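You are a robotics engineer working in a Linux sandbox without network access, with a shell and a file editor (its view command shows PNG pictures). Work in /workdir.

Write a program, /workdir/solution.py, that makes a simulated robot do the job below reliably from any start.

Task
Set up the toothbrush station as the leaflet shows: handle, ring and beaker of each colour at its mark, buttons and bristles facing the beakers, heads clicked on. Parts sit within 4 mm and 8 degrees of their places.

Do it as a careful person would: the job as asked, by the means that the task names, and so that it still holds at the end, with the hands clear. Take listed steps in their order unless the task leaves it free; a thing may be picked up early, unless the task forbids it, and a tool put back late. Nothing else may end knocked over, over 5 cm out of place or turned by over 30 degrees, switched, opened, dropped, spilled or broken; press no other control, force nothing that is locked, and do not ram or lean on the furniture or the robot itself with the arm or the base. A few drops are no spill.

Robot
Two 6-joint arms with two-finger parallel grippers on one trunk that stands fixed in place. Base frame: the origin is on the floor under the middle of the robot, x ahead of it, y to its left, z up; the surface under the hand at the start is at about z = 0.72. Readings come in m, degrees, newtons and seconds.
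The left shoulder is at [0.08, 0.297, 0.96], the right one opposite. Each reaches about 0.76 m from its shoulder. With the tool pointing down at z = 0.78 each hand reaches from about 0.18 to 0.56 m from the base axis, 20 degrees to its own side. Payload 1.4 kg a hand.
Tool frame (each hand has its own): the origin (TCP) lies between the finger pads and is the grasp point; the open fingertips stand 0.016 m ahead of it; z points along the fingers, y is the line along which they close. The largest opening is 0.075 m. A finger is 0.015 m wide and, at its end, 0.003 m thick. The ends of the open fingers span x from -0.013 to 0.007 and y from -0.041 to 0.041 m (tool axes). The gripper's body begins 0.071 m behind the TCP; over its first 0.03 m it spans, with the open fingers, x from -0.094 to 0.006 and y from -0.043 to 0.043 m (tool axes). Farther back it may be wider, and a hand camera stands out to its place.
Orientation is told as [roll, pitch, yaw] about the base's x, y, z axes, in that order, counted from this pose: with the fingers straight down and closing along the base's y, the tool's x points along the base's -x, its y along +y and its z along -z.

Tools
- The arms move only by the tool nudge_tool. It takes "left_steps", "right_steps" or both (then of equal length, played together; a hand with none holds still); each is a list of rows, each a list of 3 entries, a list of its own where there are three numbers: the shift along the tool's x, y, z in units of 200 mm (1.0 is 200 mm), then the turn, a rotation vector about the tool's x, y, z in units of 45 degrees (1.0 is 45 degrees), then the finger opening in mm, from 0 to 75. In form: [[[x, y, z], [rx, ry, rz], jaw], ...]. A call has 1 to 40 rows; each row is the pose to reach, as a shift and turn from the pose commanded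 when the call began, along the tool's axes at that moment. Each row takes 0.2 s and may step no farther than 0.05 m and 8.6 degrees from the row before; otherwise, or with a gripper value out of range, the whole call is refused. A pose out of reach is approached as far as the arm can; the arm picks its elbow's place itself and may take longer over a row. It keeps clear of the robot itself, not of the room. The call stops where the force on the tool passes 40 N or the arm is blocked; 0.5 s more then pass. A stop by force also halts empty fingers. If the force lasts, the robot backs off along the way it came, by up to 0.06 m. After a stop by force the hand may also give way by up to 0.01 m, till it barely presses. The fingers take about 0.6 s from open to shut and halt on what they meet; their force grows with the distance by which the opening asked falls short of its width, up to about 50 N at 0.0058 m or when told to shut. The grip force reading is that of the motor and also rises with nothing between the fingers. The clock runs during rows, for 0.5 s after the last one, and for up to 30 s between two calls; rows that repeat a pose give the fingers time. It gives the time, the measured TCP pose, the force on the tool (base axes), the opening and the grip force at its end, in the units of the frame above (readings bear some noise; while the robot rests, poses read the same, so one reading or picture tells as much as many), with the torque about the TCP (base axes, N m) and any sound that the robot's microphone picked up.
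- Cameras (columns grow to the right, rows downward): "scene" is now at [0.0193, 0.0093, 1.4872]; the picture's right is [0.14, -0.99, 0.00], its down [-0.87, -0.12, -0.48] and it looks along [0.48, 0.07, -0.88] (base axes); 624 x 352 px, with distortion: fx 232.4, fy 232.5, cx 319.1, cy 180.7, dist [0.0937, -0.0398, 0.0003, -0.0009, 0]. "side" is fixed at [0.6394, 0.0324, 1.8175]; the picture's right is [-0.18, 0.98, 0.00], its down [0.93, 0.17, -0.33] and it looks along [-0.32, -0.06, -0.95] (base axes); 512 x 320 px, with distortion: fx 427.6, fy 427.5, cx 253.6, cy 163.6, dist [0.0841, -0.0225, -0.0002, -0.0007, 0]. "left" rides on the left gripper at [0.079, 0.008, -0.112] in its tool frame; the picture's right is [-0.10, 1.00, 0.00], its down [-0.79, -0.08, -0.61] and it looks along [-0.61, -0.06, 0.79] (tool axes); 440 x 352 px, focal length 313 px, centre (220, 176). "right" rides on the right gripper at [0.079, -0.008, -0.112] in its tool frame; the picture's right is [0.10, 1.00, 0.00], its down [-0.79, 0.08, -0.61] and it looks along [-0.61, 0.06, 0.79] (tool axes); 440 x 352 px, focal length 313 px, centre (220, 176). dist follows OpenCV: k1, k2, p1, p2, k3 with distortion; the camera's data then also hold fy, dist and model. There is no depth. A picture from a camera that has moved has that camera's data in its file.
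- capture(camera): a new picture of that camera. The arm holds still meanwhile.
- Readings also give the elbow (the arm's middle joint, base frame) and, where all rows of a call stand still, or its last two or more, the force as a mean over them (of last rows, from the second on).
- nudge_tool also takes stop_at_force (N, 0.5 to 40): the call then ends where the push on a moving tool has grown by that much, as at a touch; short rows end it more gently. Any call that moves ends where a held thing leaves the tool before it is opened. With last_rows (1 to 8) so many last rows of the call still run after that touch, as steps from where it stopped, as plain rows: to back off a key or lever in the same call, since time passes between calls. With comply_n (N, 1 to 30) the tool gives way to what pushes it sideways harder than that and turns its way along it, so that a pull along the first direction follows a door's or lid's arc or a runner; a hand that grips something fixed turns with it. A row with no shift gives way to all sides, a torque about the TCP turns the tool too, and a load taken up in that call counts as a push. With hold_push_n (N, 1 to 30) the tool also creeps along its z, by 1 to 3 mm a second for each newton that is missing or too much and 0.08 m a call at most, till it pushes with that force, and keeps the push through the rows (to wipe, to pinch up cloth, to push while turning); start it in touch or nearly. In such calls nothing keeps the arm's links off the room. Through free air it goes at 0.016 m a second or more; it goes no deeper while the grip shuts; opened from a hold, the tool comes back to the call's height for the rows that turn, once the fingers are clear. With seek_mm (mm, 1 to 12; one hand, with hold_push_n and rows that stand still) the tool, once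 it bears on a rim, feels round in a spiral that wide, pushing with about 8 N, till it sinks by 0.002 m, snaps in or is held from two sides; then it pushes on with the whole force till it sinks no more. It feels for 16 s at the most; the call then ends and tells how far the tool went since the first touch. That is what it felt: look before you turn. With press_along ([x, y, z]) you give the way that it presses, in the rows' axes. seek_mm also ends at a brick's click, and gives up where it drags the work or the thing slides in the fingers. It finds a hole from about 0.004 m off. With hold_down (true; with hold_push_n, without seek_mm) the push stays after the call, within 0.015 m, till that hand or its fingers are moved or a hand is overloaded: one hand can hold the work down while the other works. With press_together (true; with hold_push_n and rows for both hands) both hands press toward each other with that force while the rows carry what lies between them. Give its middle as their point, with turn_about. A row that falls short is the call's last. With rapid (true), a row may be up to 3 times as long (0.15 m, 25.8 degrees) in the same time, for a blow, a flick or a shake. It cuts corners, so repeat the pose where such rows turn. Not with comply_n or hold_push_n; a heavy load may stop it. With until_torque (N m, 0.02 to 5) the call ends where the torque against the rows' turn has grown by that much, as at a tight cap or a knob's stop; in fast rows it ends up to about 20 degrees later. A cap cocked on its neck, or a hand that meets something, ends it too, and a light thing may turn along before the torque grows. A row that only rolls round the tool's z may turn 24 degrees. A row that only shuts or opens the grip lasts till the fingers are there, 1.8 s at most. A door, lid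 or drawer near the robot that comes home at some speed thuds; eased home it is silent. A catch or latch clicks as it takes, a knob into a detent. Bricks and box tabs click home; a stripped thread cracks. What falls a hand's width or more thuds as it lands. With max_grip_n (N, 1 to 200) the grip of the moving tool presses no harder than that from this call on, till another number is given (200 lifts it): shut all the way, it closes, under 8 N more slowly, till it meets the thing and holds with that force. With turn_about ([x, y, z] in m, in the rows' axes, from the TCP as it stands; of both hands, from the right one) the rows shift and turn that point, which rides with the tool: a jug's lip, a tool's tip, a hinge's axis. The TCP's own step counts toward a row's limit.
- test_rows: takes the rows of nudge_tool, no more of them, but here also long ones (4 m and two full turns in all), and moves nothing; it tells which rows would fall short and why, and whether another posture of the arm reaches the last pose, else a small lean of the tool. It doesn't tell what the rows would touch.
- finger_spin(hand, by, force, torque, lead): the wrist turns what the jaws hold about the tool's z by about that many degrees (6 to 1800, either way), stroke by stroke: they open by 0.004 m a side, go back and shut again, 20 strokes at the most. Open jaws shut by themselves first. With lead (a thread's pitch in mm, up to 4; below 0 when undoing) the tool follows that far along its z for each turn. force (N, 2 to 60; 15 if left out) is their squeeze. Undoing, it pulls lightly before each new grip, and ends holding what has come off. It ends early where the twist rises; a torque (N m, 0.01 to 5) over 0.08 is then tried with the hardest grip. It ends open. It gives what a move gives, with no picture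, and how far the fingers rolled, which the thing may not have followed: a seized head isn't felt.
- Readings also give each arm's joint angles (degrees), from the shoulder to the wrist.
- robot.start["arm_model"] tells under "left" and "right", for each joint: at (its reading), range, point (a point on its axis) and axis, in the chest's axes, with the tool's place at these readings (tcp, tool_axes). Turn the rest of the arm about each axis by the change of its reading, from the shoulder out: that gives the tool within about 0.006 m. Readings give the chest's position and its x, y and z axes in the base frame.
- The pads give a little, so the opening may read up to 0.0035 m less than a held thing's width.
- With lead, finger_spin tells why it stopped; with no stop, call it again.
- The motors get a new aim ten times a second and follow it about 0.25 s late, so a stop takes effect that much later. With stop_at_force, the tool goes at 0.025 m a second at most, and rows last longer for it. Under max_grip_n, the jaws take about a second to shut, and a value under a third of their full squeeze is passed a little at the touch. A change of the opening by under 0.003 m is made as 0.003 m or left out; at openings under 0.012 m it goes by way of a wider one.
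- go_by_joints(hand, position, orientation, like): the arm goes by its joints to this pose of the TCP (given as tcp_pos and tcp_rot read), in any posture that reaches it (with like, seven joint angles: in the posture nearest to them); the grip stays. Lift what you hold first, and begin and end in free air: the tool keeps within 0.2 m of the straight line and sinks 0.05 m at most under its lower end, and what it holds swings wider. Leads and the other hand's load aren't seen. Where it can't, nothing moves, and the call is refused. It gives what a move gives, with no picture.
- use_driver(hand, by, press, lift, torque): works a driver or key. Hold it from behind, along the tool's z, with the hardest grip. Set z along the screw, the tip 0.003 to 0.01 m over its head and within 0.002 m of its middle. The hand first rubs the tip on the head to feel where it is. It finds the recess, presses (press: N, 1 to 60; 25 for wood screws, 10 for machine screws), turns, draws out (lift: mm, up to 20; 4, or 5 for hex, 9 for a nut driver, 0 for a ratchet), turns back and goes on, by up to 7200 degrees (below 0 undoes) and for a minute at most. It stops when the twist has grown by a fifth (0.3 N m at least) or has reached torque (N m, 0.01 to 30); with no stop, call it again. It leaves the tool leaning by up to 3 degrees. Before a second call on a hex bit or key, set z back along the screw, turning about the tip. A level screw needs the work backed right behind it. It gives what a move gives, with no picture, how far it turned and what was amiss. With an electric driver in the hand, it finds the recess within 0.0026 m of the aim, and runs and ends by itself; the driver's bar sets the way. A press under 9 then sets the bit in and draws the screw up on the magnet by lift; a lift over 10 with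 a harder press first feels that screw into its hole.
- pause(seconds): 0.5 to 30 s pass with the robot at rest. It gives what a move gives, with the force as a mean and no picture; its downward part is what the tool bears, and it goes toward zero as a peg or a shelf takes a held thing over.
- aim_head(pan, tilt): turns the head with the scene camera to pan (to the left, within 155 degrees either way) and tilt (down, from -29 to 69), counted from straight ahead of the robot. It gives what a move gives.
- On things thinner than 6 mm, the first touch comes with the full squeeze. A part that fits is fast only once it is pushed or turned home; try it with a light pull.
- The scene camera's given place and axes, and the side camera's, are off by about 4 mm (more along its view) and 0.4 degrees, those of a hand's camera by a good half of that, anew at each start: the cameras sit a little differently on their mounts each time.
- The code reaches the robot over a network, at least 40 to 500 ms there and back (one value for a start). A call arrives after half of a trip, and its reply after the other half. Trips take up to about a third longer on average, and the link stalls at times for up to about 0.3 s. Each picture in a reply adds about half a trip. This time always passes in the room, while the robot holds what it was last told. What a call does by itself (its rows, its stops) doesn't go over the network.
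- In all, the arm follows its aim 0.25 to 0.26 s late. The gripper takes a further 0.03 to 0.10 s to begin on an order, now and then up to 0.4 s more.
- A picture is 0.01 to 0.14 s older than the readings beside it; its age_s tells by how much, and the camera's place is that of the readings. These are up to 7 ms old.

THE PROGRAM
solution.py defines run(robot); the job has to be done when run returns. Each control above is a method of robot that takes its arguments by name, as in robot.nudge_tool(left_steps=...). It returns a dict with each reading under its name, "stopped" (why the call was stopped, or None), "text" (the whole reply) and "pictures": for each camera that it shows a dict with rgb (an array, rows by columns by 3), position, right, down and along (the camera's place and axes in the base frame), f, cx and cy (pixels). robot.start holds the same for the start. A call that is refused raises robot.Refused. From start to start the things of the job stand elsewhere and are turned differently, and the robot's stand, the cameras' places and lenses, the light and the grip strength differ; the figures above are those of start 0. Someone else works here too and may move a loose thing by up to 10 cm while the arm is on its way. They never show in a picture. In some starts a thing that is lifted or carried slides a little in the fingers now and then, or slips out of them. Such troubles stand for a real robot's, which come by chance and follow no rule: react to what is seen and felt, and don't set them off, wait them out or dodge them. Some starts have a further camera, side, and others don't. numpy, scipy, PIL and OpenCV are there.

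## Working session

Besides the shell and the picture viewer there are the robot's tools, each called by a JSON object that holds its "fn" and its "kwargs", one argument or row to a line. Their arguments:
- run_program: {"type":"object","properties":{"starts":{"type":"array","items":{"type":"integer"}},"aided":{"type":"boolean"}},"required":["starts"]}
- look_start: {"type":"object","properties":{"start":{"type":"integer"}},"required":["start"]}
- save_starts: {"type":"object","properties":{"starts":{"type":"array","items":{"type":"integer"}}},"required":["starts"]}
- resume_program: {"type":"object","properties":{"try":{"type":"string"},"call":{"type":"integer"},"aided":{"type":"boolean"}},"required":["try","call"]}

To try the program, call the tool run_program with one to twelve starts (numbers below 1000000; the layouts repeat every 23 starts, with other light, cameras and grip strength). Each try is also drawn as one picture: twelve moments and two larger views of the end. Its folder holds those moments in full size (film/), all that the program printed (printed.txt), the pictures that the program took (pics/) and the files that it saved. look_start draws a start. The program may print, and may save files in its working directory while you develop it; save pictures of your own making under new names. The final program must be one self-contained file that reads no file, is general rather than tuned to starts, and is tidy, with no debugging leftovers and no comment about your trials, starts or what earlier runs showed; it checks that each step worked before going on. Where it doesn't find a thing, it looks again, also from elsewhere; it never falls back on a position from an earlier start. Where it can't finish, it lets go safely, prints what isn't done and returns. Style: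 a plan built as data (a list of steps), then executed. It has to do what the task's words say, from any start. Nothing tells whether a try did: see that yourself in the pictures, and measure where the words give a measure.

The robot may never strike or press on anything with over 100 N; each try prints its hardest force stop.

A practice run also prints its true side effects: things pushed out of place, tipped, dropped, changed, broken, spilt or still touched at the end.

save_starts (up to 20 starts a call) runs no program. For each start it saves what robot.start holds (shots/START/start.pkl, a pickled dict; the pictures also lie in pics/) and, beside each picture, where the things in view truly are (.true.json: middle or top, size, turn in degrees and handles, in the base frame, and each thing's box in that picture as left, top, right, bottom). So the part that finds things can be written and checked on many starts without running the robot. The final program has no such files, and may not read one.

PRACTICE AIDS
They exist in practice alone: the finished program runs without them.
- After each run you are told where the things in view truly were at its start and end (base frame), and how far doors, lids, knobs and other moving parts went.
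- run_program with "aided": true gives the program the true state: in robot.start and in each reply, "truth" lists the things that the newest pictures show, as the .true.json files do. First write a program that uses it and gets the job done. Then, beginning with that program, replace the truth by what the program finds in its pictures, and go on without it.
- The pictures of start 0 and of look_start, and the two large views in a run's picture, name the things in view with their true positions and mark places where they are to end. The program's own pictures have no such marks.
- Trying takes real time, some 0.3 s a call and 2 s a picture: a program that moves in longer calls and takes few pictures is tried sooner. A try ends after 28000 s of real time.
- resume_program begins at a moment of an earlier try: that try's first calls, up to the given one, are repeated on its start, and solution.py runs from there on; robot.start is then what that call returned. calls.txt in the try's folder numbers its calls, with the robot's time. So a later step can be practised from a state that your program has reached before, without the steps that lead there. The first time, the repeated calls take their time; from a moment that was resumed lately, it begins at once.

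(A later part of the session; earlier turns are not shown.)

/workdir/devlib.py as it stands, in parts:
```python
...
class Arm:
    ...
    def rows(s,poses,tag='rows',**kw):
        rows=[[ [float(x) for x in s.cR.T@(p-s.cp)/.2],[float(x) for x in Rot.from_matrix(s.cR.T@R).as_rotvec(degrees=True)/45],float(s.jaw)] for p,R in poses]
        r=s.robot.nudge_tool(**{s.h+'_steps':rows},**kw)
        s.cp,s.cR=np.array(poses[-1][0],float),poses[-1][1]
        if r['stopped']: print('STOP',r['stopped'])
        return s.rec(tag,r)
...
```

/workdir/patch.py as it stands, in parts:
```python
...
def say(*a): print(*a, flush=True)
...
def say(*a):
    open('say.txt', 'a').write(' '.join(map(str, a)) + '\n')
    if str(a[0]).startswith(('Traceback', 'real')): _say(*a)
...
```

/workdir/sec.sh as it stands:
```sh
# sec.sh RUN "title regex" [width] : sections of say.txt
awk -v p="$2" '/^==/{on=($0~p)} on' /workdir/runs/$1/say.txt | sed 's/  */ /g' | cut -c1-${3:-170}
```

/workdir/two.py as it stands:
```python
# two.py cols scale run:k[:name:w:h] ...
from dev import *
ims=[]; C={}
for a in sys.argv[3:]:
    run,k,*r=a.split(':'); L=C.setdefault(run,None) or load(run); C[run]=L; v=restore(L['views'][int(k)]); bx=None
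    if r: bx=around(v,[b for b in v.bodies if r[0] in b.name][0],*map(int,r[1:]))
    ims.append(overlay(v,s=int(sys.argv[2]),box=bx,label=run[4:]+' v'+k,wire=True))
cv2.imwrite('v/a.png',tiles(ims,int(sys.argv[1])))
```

```bash
cd /workdir; cat src/b_shapes.py | sed -n 60,187p
```

```text
def box(xs, ys, zs):
    return grid(xs, ys, zs)


def bevelled(levels):
    """Corner points of a bar with cut corners, from (height, half width, half depth, cut)."""
    return np.array([(sx * (a - dx), sy * (b - dy), z) for z, a, b, cut in levels
                     for sx, sy in grid((-1, 1), (-1, 1)) for dx, dy in ((cut, 0), (0, cut))])


BRUSH_COLOURS = ('blue', 'pink', 'green', 'yellow')
MARK_X = dict(zip(BRUSH_COLOURS, (-111., -37., 37., 111.)), mint=-74., sand=0., orange=74.)
POCKET_Y, RECESS_Y, BLOCK_FRONT = 40., -28., 18.
BASE_HALF = np.array([148., 62.])
PLATE_TOP, BLOCK_TOP, SEAT_Z = 16., 34., 10.
SHOULDER_Z, COLLAR_TOP, SHAFT_TOP = 115.5, 124.5, 143.
RING_HEIGHT = 8.
TRAY_HALF, TRAY_FLOOR, LIP_TOP, LIP_WIDTH, RACK_TOP = (131., 146.), 5., 10.3, 2.5, 27.
RACK_Y, RACK_HALF = (90., 98.), (116., 105.)


def base_shape():
    xs = (-BASE_HALF[0], BASE_HALF[0])
    solids = [Solid('white', box(xs, (-BASE_HALF[1], BASE_HALF[1]), (2.5, PLATE_TOP))),
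              Solid('white', box(xs, (BLOCK_FRONT, BASE_HALF[1]), (PLATE_TOP, BLOCK_TOP)))]
    film = (BLOCK_TOP - .1, BLOCK_TOP + .05)
    for colour, x in MARK_X.items():
        if colour not in BRUSH_COLOURS:
            solids.append(Solid('hole', lathe([(z, 13.5) for z in film], x, POCKET_Y)))
            continue
        recess = Solid('hole', lathe([(PLATE_TOP - .1, 25), (PLATE_TOP + .05, 25)], x, RECESS_Y))
        solids += [recess,
                   Solid(colour, lathe([(SEAT_Z, 20), (SEAT_Z + .1, 20)], x, RECESS_Y), recess),
                   Solid(colour, box((x - 12, x + 12), (20.3, 27.3), film)),
                   Solid('hole', box((x - 12.35, x + 12.35), (POCKET_Y - 10.3, POCKET_Y + 10.3), film))]
    return Shape(solids)


def tray_shape(hand):
    """The left tray (0) has a rack, a row of pegs and a row of studs; the right one a rack."""
    (x, y), lip = TRAY_HALF, (0, LIP_TOP)
    solids = [Solid('tray', box((LIP_WIDTH - x, x - LIP_WIDTH), (LIP_WIDTH - y, y - LIP_WIDTH),
                                (0, 1))),
              Solid('tray', box((-RACK_HALF[hand], RACK_HALF[hand]),
                                (RACK_Y[hand] - 20, RACK_Y[hand] + 20), (TRAY_FLOOR, RACK_TOP)))]
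    for side in (-1, 1):
        solids += [Solid('tray', box((side * x, side * (x - LIP_WIDTH)), (3 - y, y - 3), lip)),
                   Solid('tray', box((3 - x, x - 3), (side * y, side * (y - LIP_WIDTH)), lip))]
    for across in (-93, -31, 31, 93) if hand == 0 else ():
        solids += [Solid(None, lathe([(TRAY_FLOOR, r), (TRAY_FLOOR + h, r)], across, along)[::4])
                   for along, r, h in ((-90, 4, 4), (-5, 1.6, 14))]
    return Shape(solids, grain=2.)


def handle_shape(colour):
    button = lathe([(9.5, 5.5), (10.7, 5.5)])[:, [0, 2, 1]] * [1, -1, 1] + [0, 0, 83.6]
    return Shape([Solid(colour, bevelled([(0, 10.8, 8.6, 4.4), (1.5, 11.9, 9.7, 5),
                                          (SHOULDER_Z - 2, 11.9, 9.7, 5), (SHOULDER_Z, 10.5, 8.3, 4.5)])),
                  Solid('white', button),
                  Solid('white', lathe([(SHOULDER_Z, 5.4), (COLLAR_TOP, 5.4)])),
                  Solid(None, lathe([(COLLAR_TOP, 2.2), (SHAFT_TOP, 2.2)]))])


def ring_shape(colour):
    return Shape([Solid(colour, lathe([(0, 8.9), (.6, 9.5), (7.4, 9.5), (RING_HEIGHT, 8.9)]))])


def head_shape(_):
    neck, brush = 35.5, 47.5
    return Shape([Solid('white', lathe([(0, 6.85), (.6, 7.25), (6, 7.3), (14, 7.05), (24, 5.4), (neck, 3.2)])),
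                  Solid('white', lathe([(neck, 3.2), (brush, 2.75)])),
                  Solid('white', np.r_[box((-5, 5), (-2, 2), (brush + 1, 69)), box((-4, 4), (-2, 2), (brush, 70))]),
                  Solid('white', box((-4.4, 4.4), (-11.7, -2), (49.5, 68)))])


def dispenser_shape(colour):
    return Shape([Solid('white', lathe([(0, 13), (32, 13)])),
                  Solid(colour, lathe([(32, 12.7), (83.5, 12.7)])),
                  Solid('white', lathe([(83.5, 13), (87.8, 13), (89.8, 10.9)])),
                  Solid('white', lathe([(89.8, 10.9), (106, 10.9), (108, 8.9)]))])


def timer_shape(_):
    return Shape([Solid('cork', lathe([(0, 13), (5.7, 13)])),
                  Solid('sand', lathe([(7.7, 6.8), (14, 8.45), (26, 7.9), (33.5, 2)])),
                  Solid('cork', lathe([(76.3, 13), (81, 13), (82, 12)]))])


def beaker_shape(colour):
    return Shape([Solid(colour, lathe([(0, 22.6), (1, 23.6), (77, 27.3), (78, 26.3)]))])


FINGERTIP = np.array([6.2, 0., 14.4])


def finger_shape(side):
    """A finger in the tool's axes, with its pad at y = 0."""
    tip = [(6.2, 0, 14.4), (6.3, 3.2, 14.4), (-5, 0, 14.6), (-5.25, 1.9, 14.6)]
    kink = [(6.6, .2, -7.5), (4.9, 7.6, -7.5), (-23.8, .3, -7.5), (-25.9, 4.5, -7.5)]
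    knee = [(6.8, 3.9, -45), (5.4, 22.4, -45), (-55.9, 2.45, -45), (-56.2, 23.2, -45)]
    root = [(6.6, 24, -53), *box((-72, 9), (4, 24), (-66,))]
    return Shape([Solid(colour, np.array(points) * [1, side, 1]) for colour, points in
                  (('dark', tip + kink), ('dark', kink + knee), (None, knee + root))])


def camera_mount(side):
    along, right = unit(np.array([-.6088, -.060 * side, .791])), np.array([-.098 * side, .9952, 0])
    down = unit(np.cross(along, right))
    return frame((79.5, 7.8 * side, -112), np.c_[np.cross(down, along), down, along])


def palm_shape(side):
    """The gripper's body, its motor, the camera and its stalk, in the tool's axes."""
    camera = carry(camera_mount(side), box((-15, 15), (-15, 15), (-28, -.5)))
    stalk = np.r_[box((70, 85), (-12, 12), (-145, -125)), box((-15,), (-12, 12), (-150, -130))]
    return Shape([Solid(None, box((-94, 7), (-48, 48), (-101, -67))),
                  Solid(None, lathe([(-200, 34), (-101, 34)], -44)),
                  Solid(None, camera), Solid(None, stalk)])


def trunk_solids():
    """The robot's own cross beam, mast and shoulder posts, with the margin that it keeps."""
    return [Solid(None, box((-50, 160), (-440, 440), (780, 864))),
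            *(Solid(None, lathe([(800, 68), (top, 68)], x, y))
              for x, y, top in ((60, 300, 1045), (60, -300, 1045), (0, 0, 1500)))]
```

```bash
cd /workdir; cat > lefts.py <<'EOF'
import sys,glob,re,numpy as np,collections
np.set_printoptions(precision=1,suppress=True,linewidth=200)
D=collections.defaultdict(list); P=collections.defaultdict(list)
for f in sorted(glob.glob(f'/workdir/runs/{sys.argv[1]}*/say.txt')):
    last=None
    for l in open(f):
        if l.startswith('== set in'): w=l.split(); k=w[5]
        n=[float(x) for x in re.findall(r'-?\d+\.?\d*',l)]
        if l.startswith(('   push','   press')): last=n[1:4]
        if l.startswith('   left'): D[k].append(n[:6]); P[k].append(last)
for k,v in D.items():
    v=np.array(v); p=np.array(P[k]); print(k,len(v),'left mean',v.mean(0)[:5],'sd',v.std(0)[:5],'max',abs(v).max(0)[:5],'| push mean',p.mean(0),'sd',p.std(0),'z range',p[:,2].min(),p[:,2].max())
EOF
python3 lefts.py 027; sh sec.sh 027_start0 "blue head [01]" 200 | grep -v vantage | awk '!/above/ || c++<2'
```

```text
handle 48 left mean [ 0.7  0.4  0.5  0.2 -0. ] sd [0.7 0.7 0.8 0.4 0.3] max [2.4 3.8 3.4 2.  0.9] | push mean [-0.2 -0.5 -0.1] sd [0.4 0.5 0.4] z range -0.8 1.7
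ring 47 left mean [ 0.   0.7 -0.5  0.2 -0. ] sd [0.3 0.4 0.8 0.1 0.1] max [0.8 1.9 3.2 0.5 0.3] | push mean [-0.3 -0.1 -0.8] sd [0.5 0.7 0.7] z range -2.9 2.3
head 45 left mean [-0.8 -0.1 -1.3 -0.5  0.2] sd [0.7 0.6 1.1 0.7 0.2] max [2.7 1.9 5.9 2.2 0.8] | push mean [-0.7 -0.4 -0.9] sd [0.9 1.  0.6] z range -2.3 0.4
dispenser 24 left mean [-1.6  1.5  1.8  0.8  0.1] sd [1.  0.8 0.9 0.6 0.5] max [3.3 3.2 3.5 1.9 1.8] | push mean [-0.  -0.2  0.5] sd [0.5 0.7 0.5] z range -0.2 1.3
timer 11 left mean [-0.4 -0.  -0.2 -0.2 -0.6] sd [0.4 0.5 0.5 0.3 0.3] max [1.1 0.8 1.6 0.6 1.1] | push mean [ 0.  -1.4 -0.4] sd [0.6 0.8 0.3] z range -0.9 0.0
beaker 48 left mean [-0.6  0.8  0.1 -0.   0.1] sd [0.6 0.6 0.8 0.4 0.3] max [2.3 2.1 2.4 1.1 0.8] | push mean [-0.   0.  -0.5] sd [0.7 0.8 0.7] z range -3.3 1.7
== set in the blue head 0 682s
 grasp 16 36 130.0 0.0
 #330 v101 L: base n177 0.90 x0 d0.3; left tray MISS n210 0.45 x10/n194 0.62 x5 d9.8; blue head n101 0.89 x0 d0.3
 felt 1.4 lag 5.4
 #336 v102 L: blue head n124 0.65 x3/n20 0.50 x20 d24.6
 miss [0.5 0.6 0.3] width 13.6 13.4
 lifted lag 2.6
 #339 v103 L: blue head n116 0.87 x20/n115 0.90 x17 d5.0
 #341 v104 R: blue handle n40 0.70 x4 d2.3; pink handle n37 0.78 x11 d1.3; finger n28 0.96 x5 d2.0
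 #343 v105 L: blue handle n81 0.88 x2 d1.2; pink handle n48 0.85 x1 d0.4; blue head n114 0.66 x3/n108 0.67 x12 d8.3
 #344 v106 R: blue handle n43 0.65 x5/n43 0.77 x3 d0.9; pink handle n37 0.92 x3 d0.5; finger n54 0.89 x1 d0.8
 #347 v107 L: blue handle n45 0.80 x1 d0.5; pink handle n21 0.76 x0 d0.1; blue head n119 0.85 x0 d0.1
 #349 v108 R: blue handle n43 0.65 x3/n43 0.88 x2 d0.9; pink handle n36 0.92 x1 d0.3; finger n16 1.00 x1 d0.7; finger n48 0.79 x0 d0.2
 above [-0.7 -0.3 21.1] rot [-0. 0. 0.1]
 peck [0. 0.] -> [ 1.1 5.1 19.5] [ 1. -0.4 2.3]
 touch [-2. -0.3 -1.5]
 above [ 0.1 1.4 20.8] rot [ 0.1 -0. 0.1]
 peck [0.7 1.1] -> [ 2.6 6.7 18.2] [ 1.7 -0.4 2.7]
 peck [-0.7 1.1] -> [ 0.9 6. 18.3] [0.1 0.8 1.2]
 peck [ 0.7 -1.1] -> [ 2.3 4.1 18.4] [ 0.8 -1. 3.1]
 peck [-0.7 -1.1] -> [ 1. 2.8 18.4] [-3.9 2.4 0.9]
 peck [1.3 0. ] -> [ 2.6 4.7 18.6] [-1. -0.5 1.7]
 peck [-1.3 0. ] -> [ 0.1 5.2 18.6] [ 0.3 -0.7 1.8]
 #378 v109 R: blue handle n43 0.67 x1/n43 0.72 x2 d0.8; pink handle n37 0.86 x2 d0.5; finger n48 0.83 x3 d1.4
 peck [0. 2.3] -> [ 0.9 6.8 17.9] [ 0. -0.4 1.7]
 peck [ 0. -2.3] -> [ 0.9 2.8 17.7] [-0.8 0. 0.9]
 peck [1.3 2.3] -> [ 2.3 7.4 18.1] [ 1.5 -1.5 3.5]
 peck [-1.3 2.3] -> [-1.1 2.4 12. ] [ 0.7 -0.3 -0.5]
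 down [0. 0.7 4.3] [ 0. -0.4 0.9]
! set in the blue head the blue head went past the shaft #395
== set in the blue head 1 849s
 #397 v110 R: blue handle n42 0.67 x2/n42 0.64 x1 d0.8; pink handle n34 0.88 x0 d0.2; finger n51 0.80 x2 d1.3
 #399 v111 L: blue handle n82 0.94 x4 d1.7; pink handle n43 0.77 x1 d0.4; blue head n106 0.75 x5 d0.5
 #400 v112 R: blue handle n41 0.68 x1/n43 0.88 x2 d0.5; pink handle n34 0.91 x0 d0.2; finger n53 0.88 x1 d0.5
 #402 v113 R: blue handle n46 0.87 x1 d0.7; pink handle n49 0.80 x1 d0.5; green handle n17 0.76 x0 d0.1; finger n18 0.83 x0 d0.0; finger n50 0.98 x1 d0.5; blue head MISS n13 0.22 x0/n11 0.86 x6 d7.1
 #404 v114 L: blue handle n35 0.83 x2 d1.0; blue head n104 0.76 x3 d0.3
 #405 v115 R: blue handle n46 0.89 x0 d0.1; pink handle n50 0.88 x0 d0.1; green handle MISS n14 0.50 x0/n13 0.46 x0 d0.1; finger n16 0.94 x1 d0.5; finger n44 0.98 x2 d0.6; blue head MISS n14 0.36 x0/n
 #408 v116 L: blue handle n46 0.74 x0 d0.4; pink handle n21 0.76 x1 d0.4; blue head n104 0.70 x2/n103 0.59 x4 d0.5
 #410 v117 R: blue handle n46 0.85 x0 d0.1; pink handle n50 0.86 x0 d0.2; green handle n14 0.64 x0/n14 0.71 x0 d0.0; finger n15 0.93 x0 d0.1; finger n43 0.98 x0 d0.2; blue head MISS n12 0.50 x0/n16 0.
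 peck [0. 0.] -> [ 0.3 4.8 19.2] [ 0.3 -0.2 1.7]
 touch [-0.2 0.3 -0.7]
 peck [0.7 1.1] -> [ 1.8 6.2 18.3] [ 0.1 -0.7 1.9]
 peck [-0.7 1.1] -> [-1.6 1.4 10.4] [ 1. -0.2 -0.1]
 down [0. 0.5 4.7] [ 0.8 -0.1 0.9]
! set in the blue head the blue head went past the shaft #419
```

```bash
cd /workdir; cat > heads.py <<'EOF'
import sys,glob,re
for f in sorted(glob.glob(f'/workdir/runs/{sys.argv[1]}*/say.txt')):
    cur=None; rows=[]
    for l in open(f):
        if l.startswith('=='):
            w=l.split(); cur=dict(t=w[4][0]+w[6],p=[],g='',d='',pr='',tc='',felt='') if len(w)>5 and w[5]==(sys.argv[2] if len(sys.argv)>2 else 'head') else None
            if cur: rows.append(cur)
        if not cur: continue
        n=[float(x) for x in re.findall(r'-?\d+\.?\d*',l)]; F=lambda a:','.join(f'{x:g}' for x in a)
        if l.startswith('   grasp'): cur['g']=F([round(x) for x in n[1:3]])
        if l.startswith('   peck'): cur['p'].append(n)
        if l.startswith('   felt'): cur['felt']=F(n[:1])
        if l.startswith('   touch'): cur['tc']=F(n)
        if l.startswith('   down'): cur['d']=F(n[:3])
        if l.startswith(('   press','   push')): cur['pr']=F(n[:4])
    for c in rows:
        if c['p']: print(f.split('/')[-2][9:],c['t'],'g',c['g'],'f',c['felt'],'1st',F(c['p'][0][2:5]),'t',c['tc'],'n',len(c['p']),F(c['p'][-1][:2]),'>',F(c['p'][-1][2:5]),'d',c['d'],'p',c['pr'])
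EOF
python3 heads.py 027
```

```text
0 b0 g 36,130 f 1.4 1st 1.1,5.1,19.5 t -2,-0.3,-1.5 n 11 -1.3,2.3 > -1.1,2.4,12 d 0,0.7,4.3 p 
0 b1 g  f  1st 0.3,4.8,19.2 t -0.2,0.3,-0.7 n 3 -0.7,1.1 > -1.6,1.4,10.4 d 0,0.5,4.7 p 
0 b2 g  f  1st 1.5,5.2,19.4 t -0.1,0.2,-0.7 n 10 1.3,2.3 > 1.1,4,14.1 d -1,-0.1,2.4 p 
0 b3 g  f  1st 1,5.1,18.8 t -0.1,0.1,-0.5 n 8 0,2.3 > -0.4,2.7,12.5 d -1.1,0.9,3.8 p 
0 b4 g  f  1st 1,4.6,18.5 t -0.1,0.1,-0.4 n 8 0,2.3 > -0.7,3.3,13.2 d -0.6,1.4,4.5 p 
0 b5 g  f  1st 1.6,4.6,18.2 t -0.1,0.1,-0.3 n 11 -1.3,2.3 > -1.7,3.5,14.1 d -0.3,1.4,5.3 p 
0 p0 g 36,120 f 1.4 1st 2.1,5.2,19.5 t -0.2,0.4,-0.8 n 9 0,-2.3 > 0.1,-1.2,13.5 d 1.8,3.1,12.2 p 16,-0.3,-0.3,-0.5
0 g0 g 36,120 f 1.6 1st 0.5,3.2,19.1 t -0.1,0.3,-0.7 n 4 0.7,-1.1 > 0.7,-0.5,13.4 d 1.7,3.6,11.9 p 16,-0.5,-0.7,-0.4
0 y0 g 36,100 f 2.1 1st 1.9,3.7,19.1 t -0.1,0.4,-0.6 n 4 0.7,-1.1 > 0.5,-0.5,12.9 d 2.4,3.9,11.6 p 16,-2,-0.6,-1.1
11 b0 g 28,90 f 1.7 1st 0.4,0.7,12.4 t  n 1 0,0 > 0.4,0.7,12.4 d 1,4.9,10.9 p 16,-0.5,-0.7,-1.2
11 p0 g 36,130 f 1.5 1st 0.6,1.2,11.8 t  n 1 0,0 > 0.6,1.2,11.8 d 1.6,3.6,10.8 p 26,-1.9,2.2,-1.1
11 g0 g 36,90 f 1.3 1st 2.4,4.6,19.4 t -0,0.4,-0.7 n 5 -0.7,-1.1 > 0.6,0.9,13.5 d 2,2.7,12.6 p 21,0,1.7,0.4
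11 y0 g 36,70 f 1.9 1st -0.3,0.3,12.9 t  n 1 0,0 > -0.3,0.3,12.9 d 2.8,3.7,11.2 p 16,-0.9,-0.2,-1.2
13 b0 g 36,90 f 1.4 1st 1.4,6.2,20.2 t 0,0.8,-1.1 n 4 0.7,-1.1 > 0.8,1.1,13.9 d 1.2,4,12.2 p 26,-1.6,0.1,0.2
13 p0 g 36,100 f 1.6 1st 1.6,3.9,18.4 t -0,0.2,-0.4 n 4 0.7,-1.1 > 1.5,-1.2,14.3 d 2.2,4.3,12.1 p 16,-0.6,-0.3,-0.5
13 g0 g 36,90 f 1.5 1st 3,5,19.7 t 0,0.5,-0.8 n 9 0,-2.3 > 1.6,0.3,13.1 d 1.4,2.8,12.7 p 16,0,-0.1,0
13 y0 g 44,80 f 1.8 1st 0.1,0.4,12 t  n 1 0,0 > 0.1,0.4,12 d 1.5,2.5,11.5 p 16,-1.3,-0.5,-2.3
16 b0 g 36,90 f 0.4 1st 2,4.6,19 t -0,0.4,-0.7 n 9 0,-2.3 > 0.4,-0.2,13.1 d 1.2,3.8,12.2 p 16,-0.9,1.5,-0.2
16 p0 g 36,100 f 0.9 1st 0.2,0.3,12.2 t  n 1 0,0 > 0.2,0.3,12.2 d 1.8,3.9,11.5 p 16,-0.2,-0.9,-1.3
16 g0 g 36,100 f 1 1st -0.4,0.6,12.4 t  n 1 0,0 > -0.4,0.6,12.4 d 1.4,3.7,11.5 p 16,-1.5,1.2,-1.3
16 y0 g 44,90 f 1.4 1st 1.6,1.4,13.1 t  n 1 0,0 > 1.6,1.4,13.1 d 2.5,4.5,11.8 p 16,-0.9,1,-1
18 b0 g 36,110 f 1 1st -0.2,0.7,12.8 t  n 1 0,0 > -0.2,0.7,12.8 d 2.5,4.5,11.6 p 16,-0.8,0.2,-0.9
18 p0 g 28,110 f 0.5 1st 2.6,3.1,18.7 t -0,0.1,-0.4 n 9 0,-2.3 > 0.4,-1.2,13.3 d 2.1,2.4,12.3 p 16,-0.6,-1.5,-0.3
18 y0 g 36,70 f 1 1st 0.7,0.4,13.8 t  n 1 0,0 > 0.7,0.4,13.8 d 3.3,3,11.2 p 16,0.7,-0.6,-1.6
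20 b0 g 36,70 f 1 1st 1.7,4.7,18.6 t 0.1,0.2,-0.5 n 5 -0.7,-1.1 > -0.6,1.3,12.7 d 0.8,4.3,11.7 p 16,-1.6,-0.6,-0.8
20 p0 g 36,100 f 1.1 1st 1.6,5.5,18.7 t -0,0.1,-0.5 n 4 0.7,-1.1 > 0.8,0.2,13.5 d 1,3.6,12.2 p 16,-1.2,-0.5,-0.2
20 g0 g 36,100 f 2 1st 1.6,4.4,18.3 t -0,0,-0.4 n 4 0.7,-1.1 > 1.8,-0.4,12.8 d 2.4,3.9,11.5 p 16,-0.4,-0.8,-0.7
20 y0 g 36,90 f 1.5 1st 0.2,2.9,17 t 0,-0,0.2 n 5 -0.7,-1.1 > -0.1,-0.4,14.8 d 1.3,3.9,11.3 p 16,-1.2,-1.9,-1.3
21 b0 g 36,100 f 1.9 1st 2.3,5.4,19.1 t -0.1,0.4,-0.7 n 9 0,-2.3 > 0.2,-0.9,12.9 d 1,2.9,11.7 p 16,1.6,-2.1,-0.2
21 p0 g 36,90 f 1.8 1st 2.3,4,16.8 t -0,-0.2,0.3 n 3 -0.7,1.1 > -0.5,2,13.1 d 2,5.6,11.1 p 16,-1.3,-0.5,-1.7
21 g0 g 36,100 f 1.1 1st 1,3,16.9 t 0.7,-0.2,0.5 n 21 -0.7,-3.4 > 1.5,-0.5,16.8 d  p 
21 g1 g  f  1st 0.3,1.1,11.9 t  n 1 0,0 > 0.3,1.1,11.9 d 2.5,3.9,10.8 p 16,1.2,-1.1,-1.5
21 y0 g 44,90 f 1.8 1st 2.8,2.7,18.7 t 0,0.1,-0.5 n 9 0,-2.3 > 0.2,0.2,12.7 d 2,4,11.8 p 16,-1.8,1.1,-1
30 b0 g 36,100 f 1.5 1st 1.7,5.4,18.9 t -0.1,0.3,-0.6 n 4 0.7,-1.1 > 0.9,-0.1,13.5 d 0.2,3.9,11.7 p 16,0.2,1.4,-0.2
30 p0 g 36,90 f 1.4 1st 2.3,3.9,19.3 t 0,0.4,-0.7 n 18 0.7,3.4 > 2.1,4.4,11.3 d 1.2,1.9,2.5 p 
30 p1 g  f  1st 3.1,5.2,19.2 t 0,0.1,-0.7 n 14 -1.3,-2.3 > -0.3,-1.3,13.5 d 2.1,3.1,12.4 p 16,-1,-0,-0.1
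30 g0 g 36,90 f 1.5 1st 2.5,4.6,18.9 t 0,0.3,-0.6 n 5 -0.7,-1.1 > 0.5,-0,13.1 d 3,3.6,12 p 16,-1.2,-0,-0.7
30 y0 g 44,90 f 1.3 1st 1.7,5.3,18.5 t 0,0.2,-0.4 n 14 -1.3,-2.3 > -0.7,-1.4,13.4 d 1.5,2.4,12.6 p 16,-1.4,-1.8,-0.4
4 b0 g 36,90 f 2 1st 4.2,4.2,18.8 t 0,0.3,-0.5 n 9 0,-2.3 > -0,-0.9,13.1 d 3.7,4.1,11.9 p 16,-1.8,-0.3,-0.6
4 p0 g 36,90 f 1.3 1st 4,4.4,19.1 t 0,0.3,-0.7 n 14 -1.3,-2.3 > -0.6,-1.2,13.1 d 2.1,2.9,12.4 p 16,-2.1,-1.3,-0.2
4 g0 g 36,90 f 1.4 1st 2.5,3.3,18.9 t 0,0.3,-0.5 n 14 -1.3,-2.3 > -0.5,-1.2,13.2 d 3.3,2.6,12.2 p 16,-1.7,-1.1,-0.6
4 y0 g 44,80 f 1.1 1st 4.1,4.7,22.8 t  n 21 -0.7,-3.4 > 1.2,-0.4,20.2 d  p 
4 y2 g  f  1st 2.5,3.5,22.4 t  n 21 -0.7,-3.4 > 2,0.1,21.1 d  p 
4 y3 g  f  1st 3,3.6,22.6 t  n 21 -0.7,-3.4 > 0.9,-1.5,20.6 d  p 
4 y5 g  f  1st 4.4,4.4,22.8 t  n 21 -0.7,-3.4 > 1.3,-1.5,20.4 d  p 
5 b0 g 36,90 f 1 1st 0.3,1.1,13.7 t  n 1 0,0 > 0.3,1.1,13.7 d 1.5,5.2,11.2 p 16,-0.6,-0.1,-1.7
5 p0 g 36,100 f 1.2 1st 2.2,4.6,18.3 t -0.1,0.4,-0.4 n 4 0.7,-1.1 > 0.9,-0.9,12.8 d 1.9,3.9,11.4 p 16,0.7,-1.7,-0.8
5 g0 g 36,100 f 2.2 1st 0.5,1.1,12.1 t  n 1 0,0 > 0.5,1.1,12.1 d 1.8,4.5,11.3 p 16,-0.9,-0.3,-1.4
5 y0 g 36,90 f 2.1 1st 0.3,1.4,11.9 t  n 1 0,0 > 0.3,1.4,11.9 d 2.2,4.2,11.2 p 16,0.7,0.8,-1.2
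8 b0 g 36,90 f 1.6 1st 0.3,1.6,13.4 t  n 1 0,0 > 0.3,1.6,13.4 d 0.2,4.1,11.7 p 16,0.1,-1,-0.7
8 p0 g 36,90 f 2.2 1st 0.7,0.7,12.3 t  n 1 0,0 > 0.7,0.7,12.3 d 1.6,5.1,11.1 p 16,-1.1,-1.1,-1.8
8 g0 g 36,90 f 1.7 1st 0.2,0.7,13.6 t  n 1 0,0 > 0.2,0.7,13.6 d 2.5,4.8,10.6 p 16,-0.2,-0.4,-2.1
8 y0 g 36,90 f 2.2 1st -1.3,1,12.8 t  n 1 0,0 > -1.3,1,12.8 d 1.3,4.1,12 p 16,-1.2,0,-1.4
9 b0 g 36,100 f 2 1st 0.7,6.5,18.4 t -0,0.2,-0.4 n 9 0,-2.3 > -0.5,-0.8,12.8 d -0.1,4,11.5 p 16,0.8,-0.8,-0.9
9 p0 g 36,90 f 1.4 1st 1.8,5.3,18.6 t 0,0.1,-0.4 n 9 0,-2.3 > -0.1,-1.7,12.8 d 1.6,3.8,11.8 p 16,-1.2,-1.2,-1
9 g0 g 36,100 f 1.9 1st 0.4,0.5,12.9 t  n 1 0,0 > 0.4,0.5,12.9 d 1.8,4.1,11.6 p 16,0.8,-1.3,-1.1
9 y0 g 36,90 f 2 1st -1.2,0.8,12 t  n 1 0,0 > -1.2,0.8,12 d 1.6,3,10.9 p 16,0.3,-1,-1.9
```

```bash
cd /workdir; sh sec.sh 027_start4 "yellow head [012]" 210 | grep -v "above\|peck" ; rm -f v/a.png; python3 two.py 4 3 "027_start0:102:blue head:110:110" "027_start0:103:blue head:110:110" "027_start0:107:blue head:110:110" "027_start0:116:blue head:110:110"  "027_start0:108:blue head:60:60" "027_start0:109:blue head:60:60" "027_start0:113:blue head:60:60" "027_start0:117:blue head:60:60"
```

```text
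== set in the yellow head 0 1385s
 grasp 16 44 80.0 0.0
 #580 v132 L: base n132 0.97 x2 d0.7; left tray n177 0.98 x1 d0.4; yellow head n100 0.96 x1 d0.5
 felt 1.1 lag 5.0
 #586 v133 L: yellow head n78 0.37 x14/n92 0.75 x7 d12.3
 miss [-0.5 -0.4 -0. ] width 12.6 13.4
 lifted lag 2.0
 #590 v134 L: base n101 0.97 x2 d1.3; yellow head n88 0.61 x10/n85 0.58 x9 d7.5
 vantage [64 310 20 0] [64 350 28 0] [56 350 12 0]
 #592 v135 R: base n267 0.98 x0 d0.5; blue handle n25 0.72 x0 d0.2; pink handle n29 1.00 x0 d0.1; green handle n51 0.98 x0 d0.2; yellow handle n64 0.84 x1 d0.4
 #594 v136 L: green handle n42 1.00 x2 d1.1; yellow handle n75 0.81 x6 d0.9; yellow head MISS n70 0.59 x12/n91 0.54 x26 d17.2
 #595 v137 R: base n269 0.99 x0 d0.3; blue handle MISS n19 0.31 x0/n20 0.55 x1 d0.1; pink handle n27 0.93 x0 d0.2; green handle n51 0.98 x0 d0.1; yellow handle n65 0.88 x1 d0.2; finger n51 0.88 x0 d0.1
 #598 v138 L: green handle n15 0.67 x0/n17 0.65 x0 d0.6; yellow handle n46 0.57 x1/n44 0.82 x2 d1.5; yellow head MISS n79 0.49 x12/n88 0.48 x23 d18.8
 #600 v139 R: base n272 0.99 x0 d0.2; blue handle MISS n24 0.46 x0/n24 0.50 x0 d0.1; pink handle n29 0.97 x0 d0.2; green handle n51 1.00 x0 d0.1; yellow handle n65 0.91 x2 d0.8; finger n47 0.91 x1 d0.4
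 #641 v140 R: base n271 0.99 x0 d0.2; blue handle MISS n22 0.59 x0/n22 0.59 x0 d0.1; pink handle n29 1.00 x0 d0.2; green handle n51 0.96 x0 d0.2; yellow handle n65 0.88 x1 d0.4; finger n46 0.93 x2 d1.2
 #681 v141 R: base n270 0.99 x0 d0.3; blue handle MISS n24 0.50 x0/n24 0.50 x0 d0.3; pink handle n29 1.00 x0 d0.2; green handle n51 0.98 x0 d0.1; yellow handle n64 0.78 x2 d0.4; finger n46 0.93 x4 d1.6
! set in the yellow head the yellow head does not go in #717
== set in the yellow head 1 1768s
 vantage [64 310 20 0] [48 310 12 0] [40 350 12 0]
 #719 v142 R: base n271 0.98 x2 d0.7; blue handle MISS n24 0.46 x0/n24 0.46 x0 d0.1; pink handle n29 0.97 x1 d0.3; green handle n51 0.84 x0 d0.2; yellow handle MISS n62 0.40 x6/n67 0.70 x3 d0.3; finger n46 0.93
! set in the yellow head the left hand fell short of its goal #721
== set in the yellow head 2 1776s
 vantage [64 310 20 0] [64 350 12 -18] [72 280 12 0]
 #723 v143 R: base n271 0.99 x0 d0.7; pink handle n21 0.95 x1 d0.3; green handle n51 0.94 x0 d0.2; yellow handle n65 0.88 x0 d0.1; finger n46 0.83 x2 d1.0
 #725 v144 L: green handle n69 0.99 x1 d0.5; yellow handle n85 0.80 x3 d0.7; yellow head n93 0.63 x15/n87 0.66 x13 d6.8
 #726 v145 R: base n270 0.99 x0 d0.2; pink handle n24 0.92 x0 d0.1; green handle n51 0.98 x0 d0.1; yellow handle n65 0.83 x0 d0.1; finger n48 0.88 x2 d0.9
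 vantage [24 400 28 0] [96 310 12 -18] [40 350 12 0]
 #728 v146 R: base n334 0.95 x3 d2.4; blue handle n25 1.00 x1 d0.4; pink handle n41 0.98 x0 d0.1; green handle n44 1.00 x0 d0.2; yellow handle n53 0.98 x1 d0.3; finger n21 0.90 x1 d0.5
 #730 v147 L: yellow handle n37 0.70 x4 d1.4; yellow head n80 0.72 x1 d0.5
 #731 v148 R: base n348 0.95 x1 d0.4; pink handle n24 1.00 x0 d0.1; green handle n44 1.00 x0 d0.1; yellow handle n53 0.96 x1 d0.3; finger n16 0.94 x0 d0.4
 #734 v149 L: green handle MISS n13 0.38 x0/n13 0.38 x0 d0.3; yellow handle n47 0.72 x0 d0.4; yellow head n79 0.72 x1 d0.4
 #736 v150 R: base n338 0.95 x0 d0.2; pink handle n17 0.94 x0 d0.1; green handle n44 0.98 x0 d0.1; yellow handle n53 0.91 x1 d0.3; finger n14 1.00 x0 d0.2
 #769 v151 R: base n331 0.95 x0 d0.2; blue handle n14 1.00 x0 d0.1; pink handle n15 0.93 x0 d0.1; green handle n44 0.98 x0 d0.1; yellow handle n53 0.89 x1 d0.2; finger n13 1.00 x1 d0.6
 #808 v152 R: base n334 0.95 x0 d0.2; pink handle n20 0.95 x0 d0.0; green handle n43 0.98 x0 d0.0; yellow handle n53 0.94 x1 d0.2; finger n15 1.00 x1 d0.9
! set in the yellow head the yellow head does not go in #848
```

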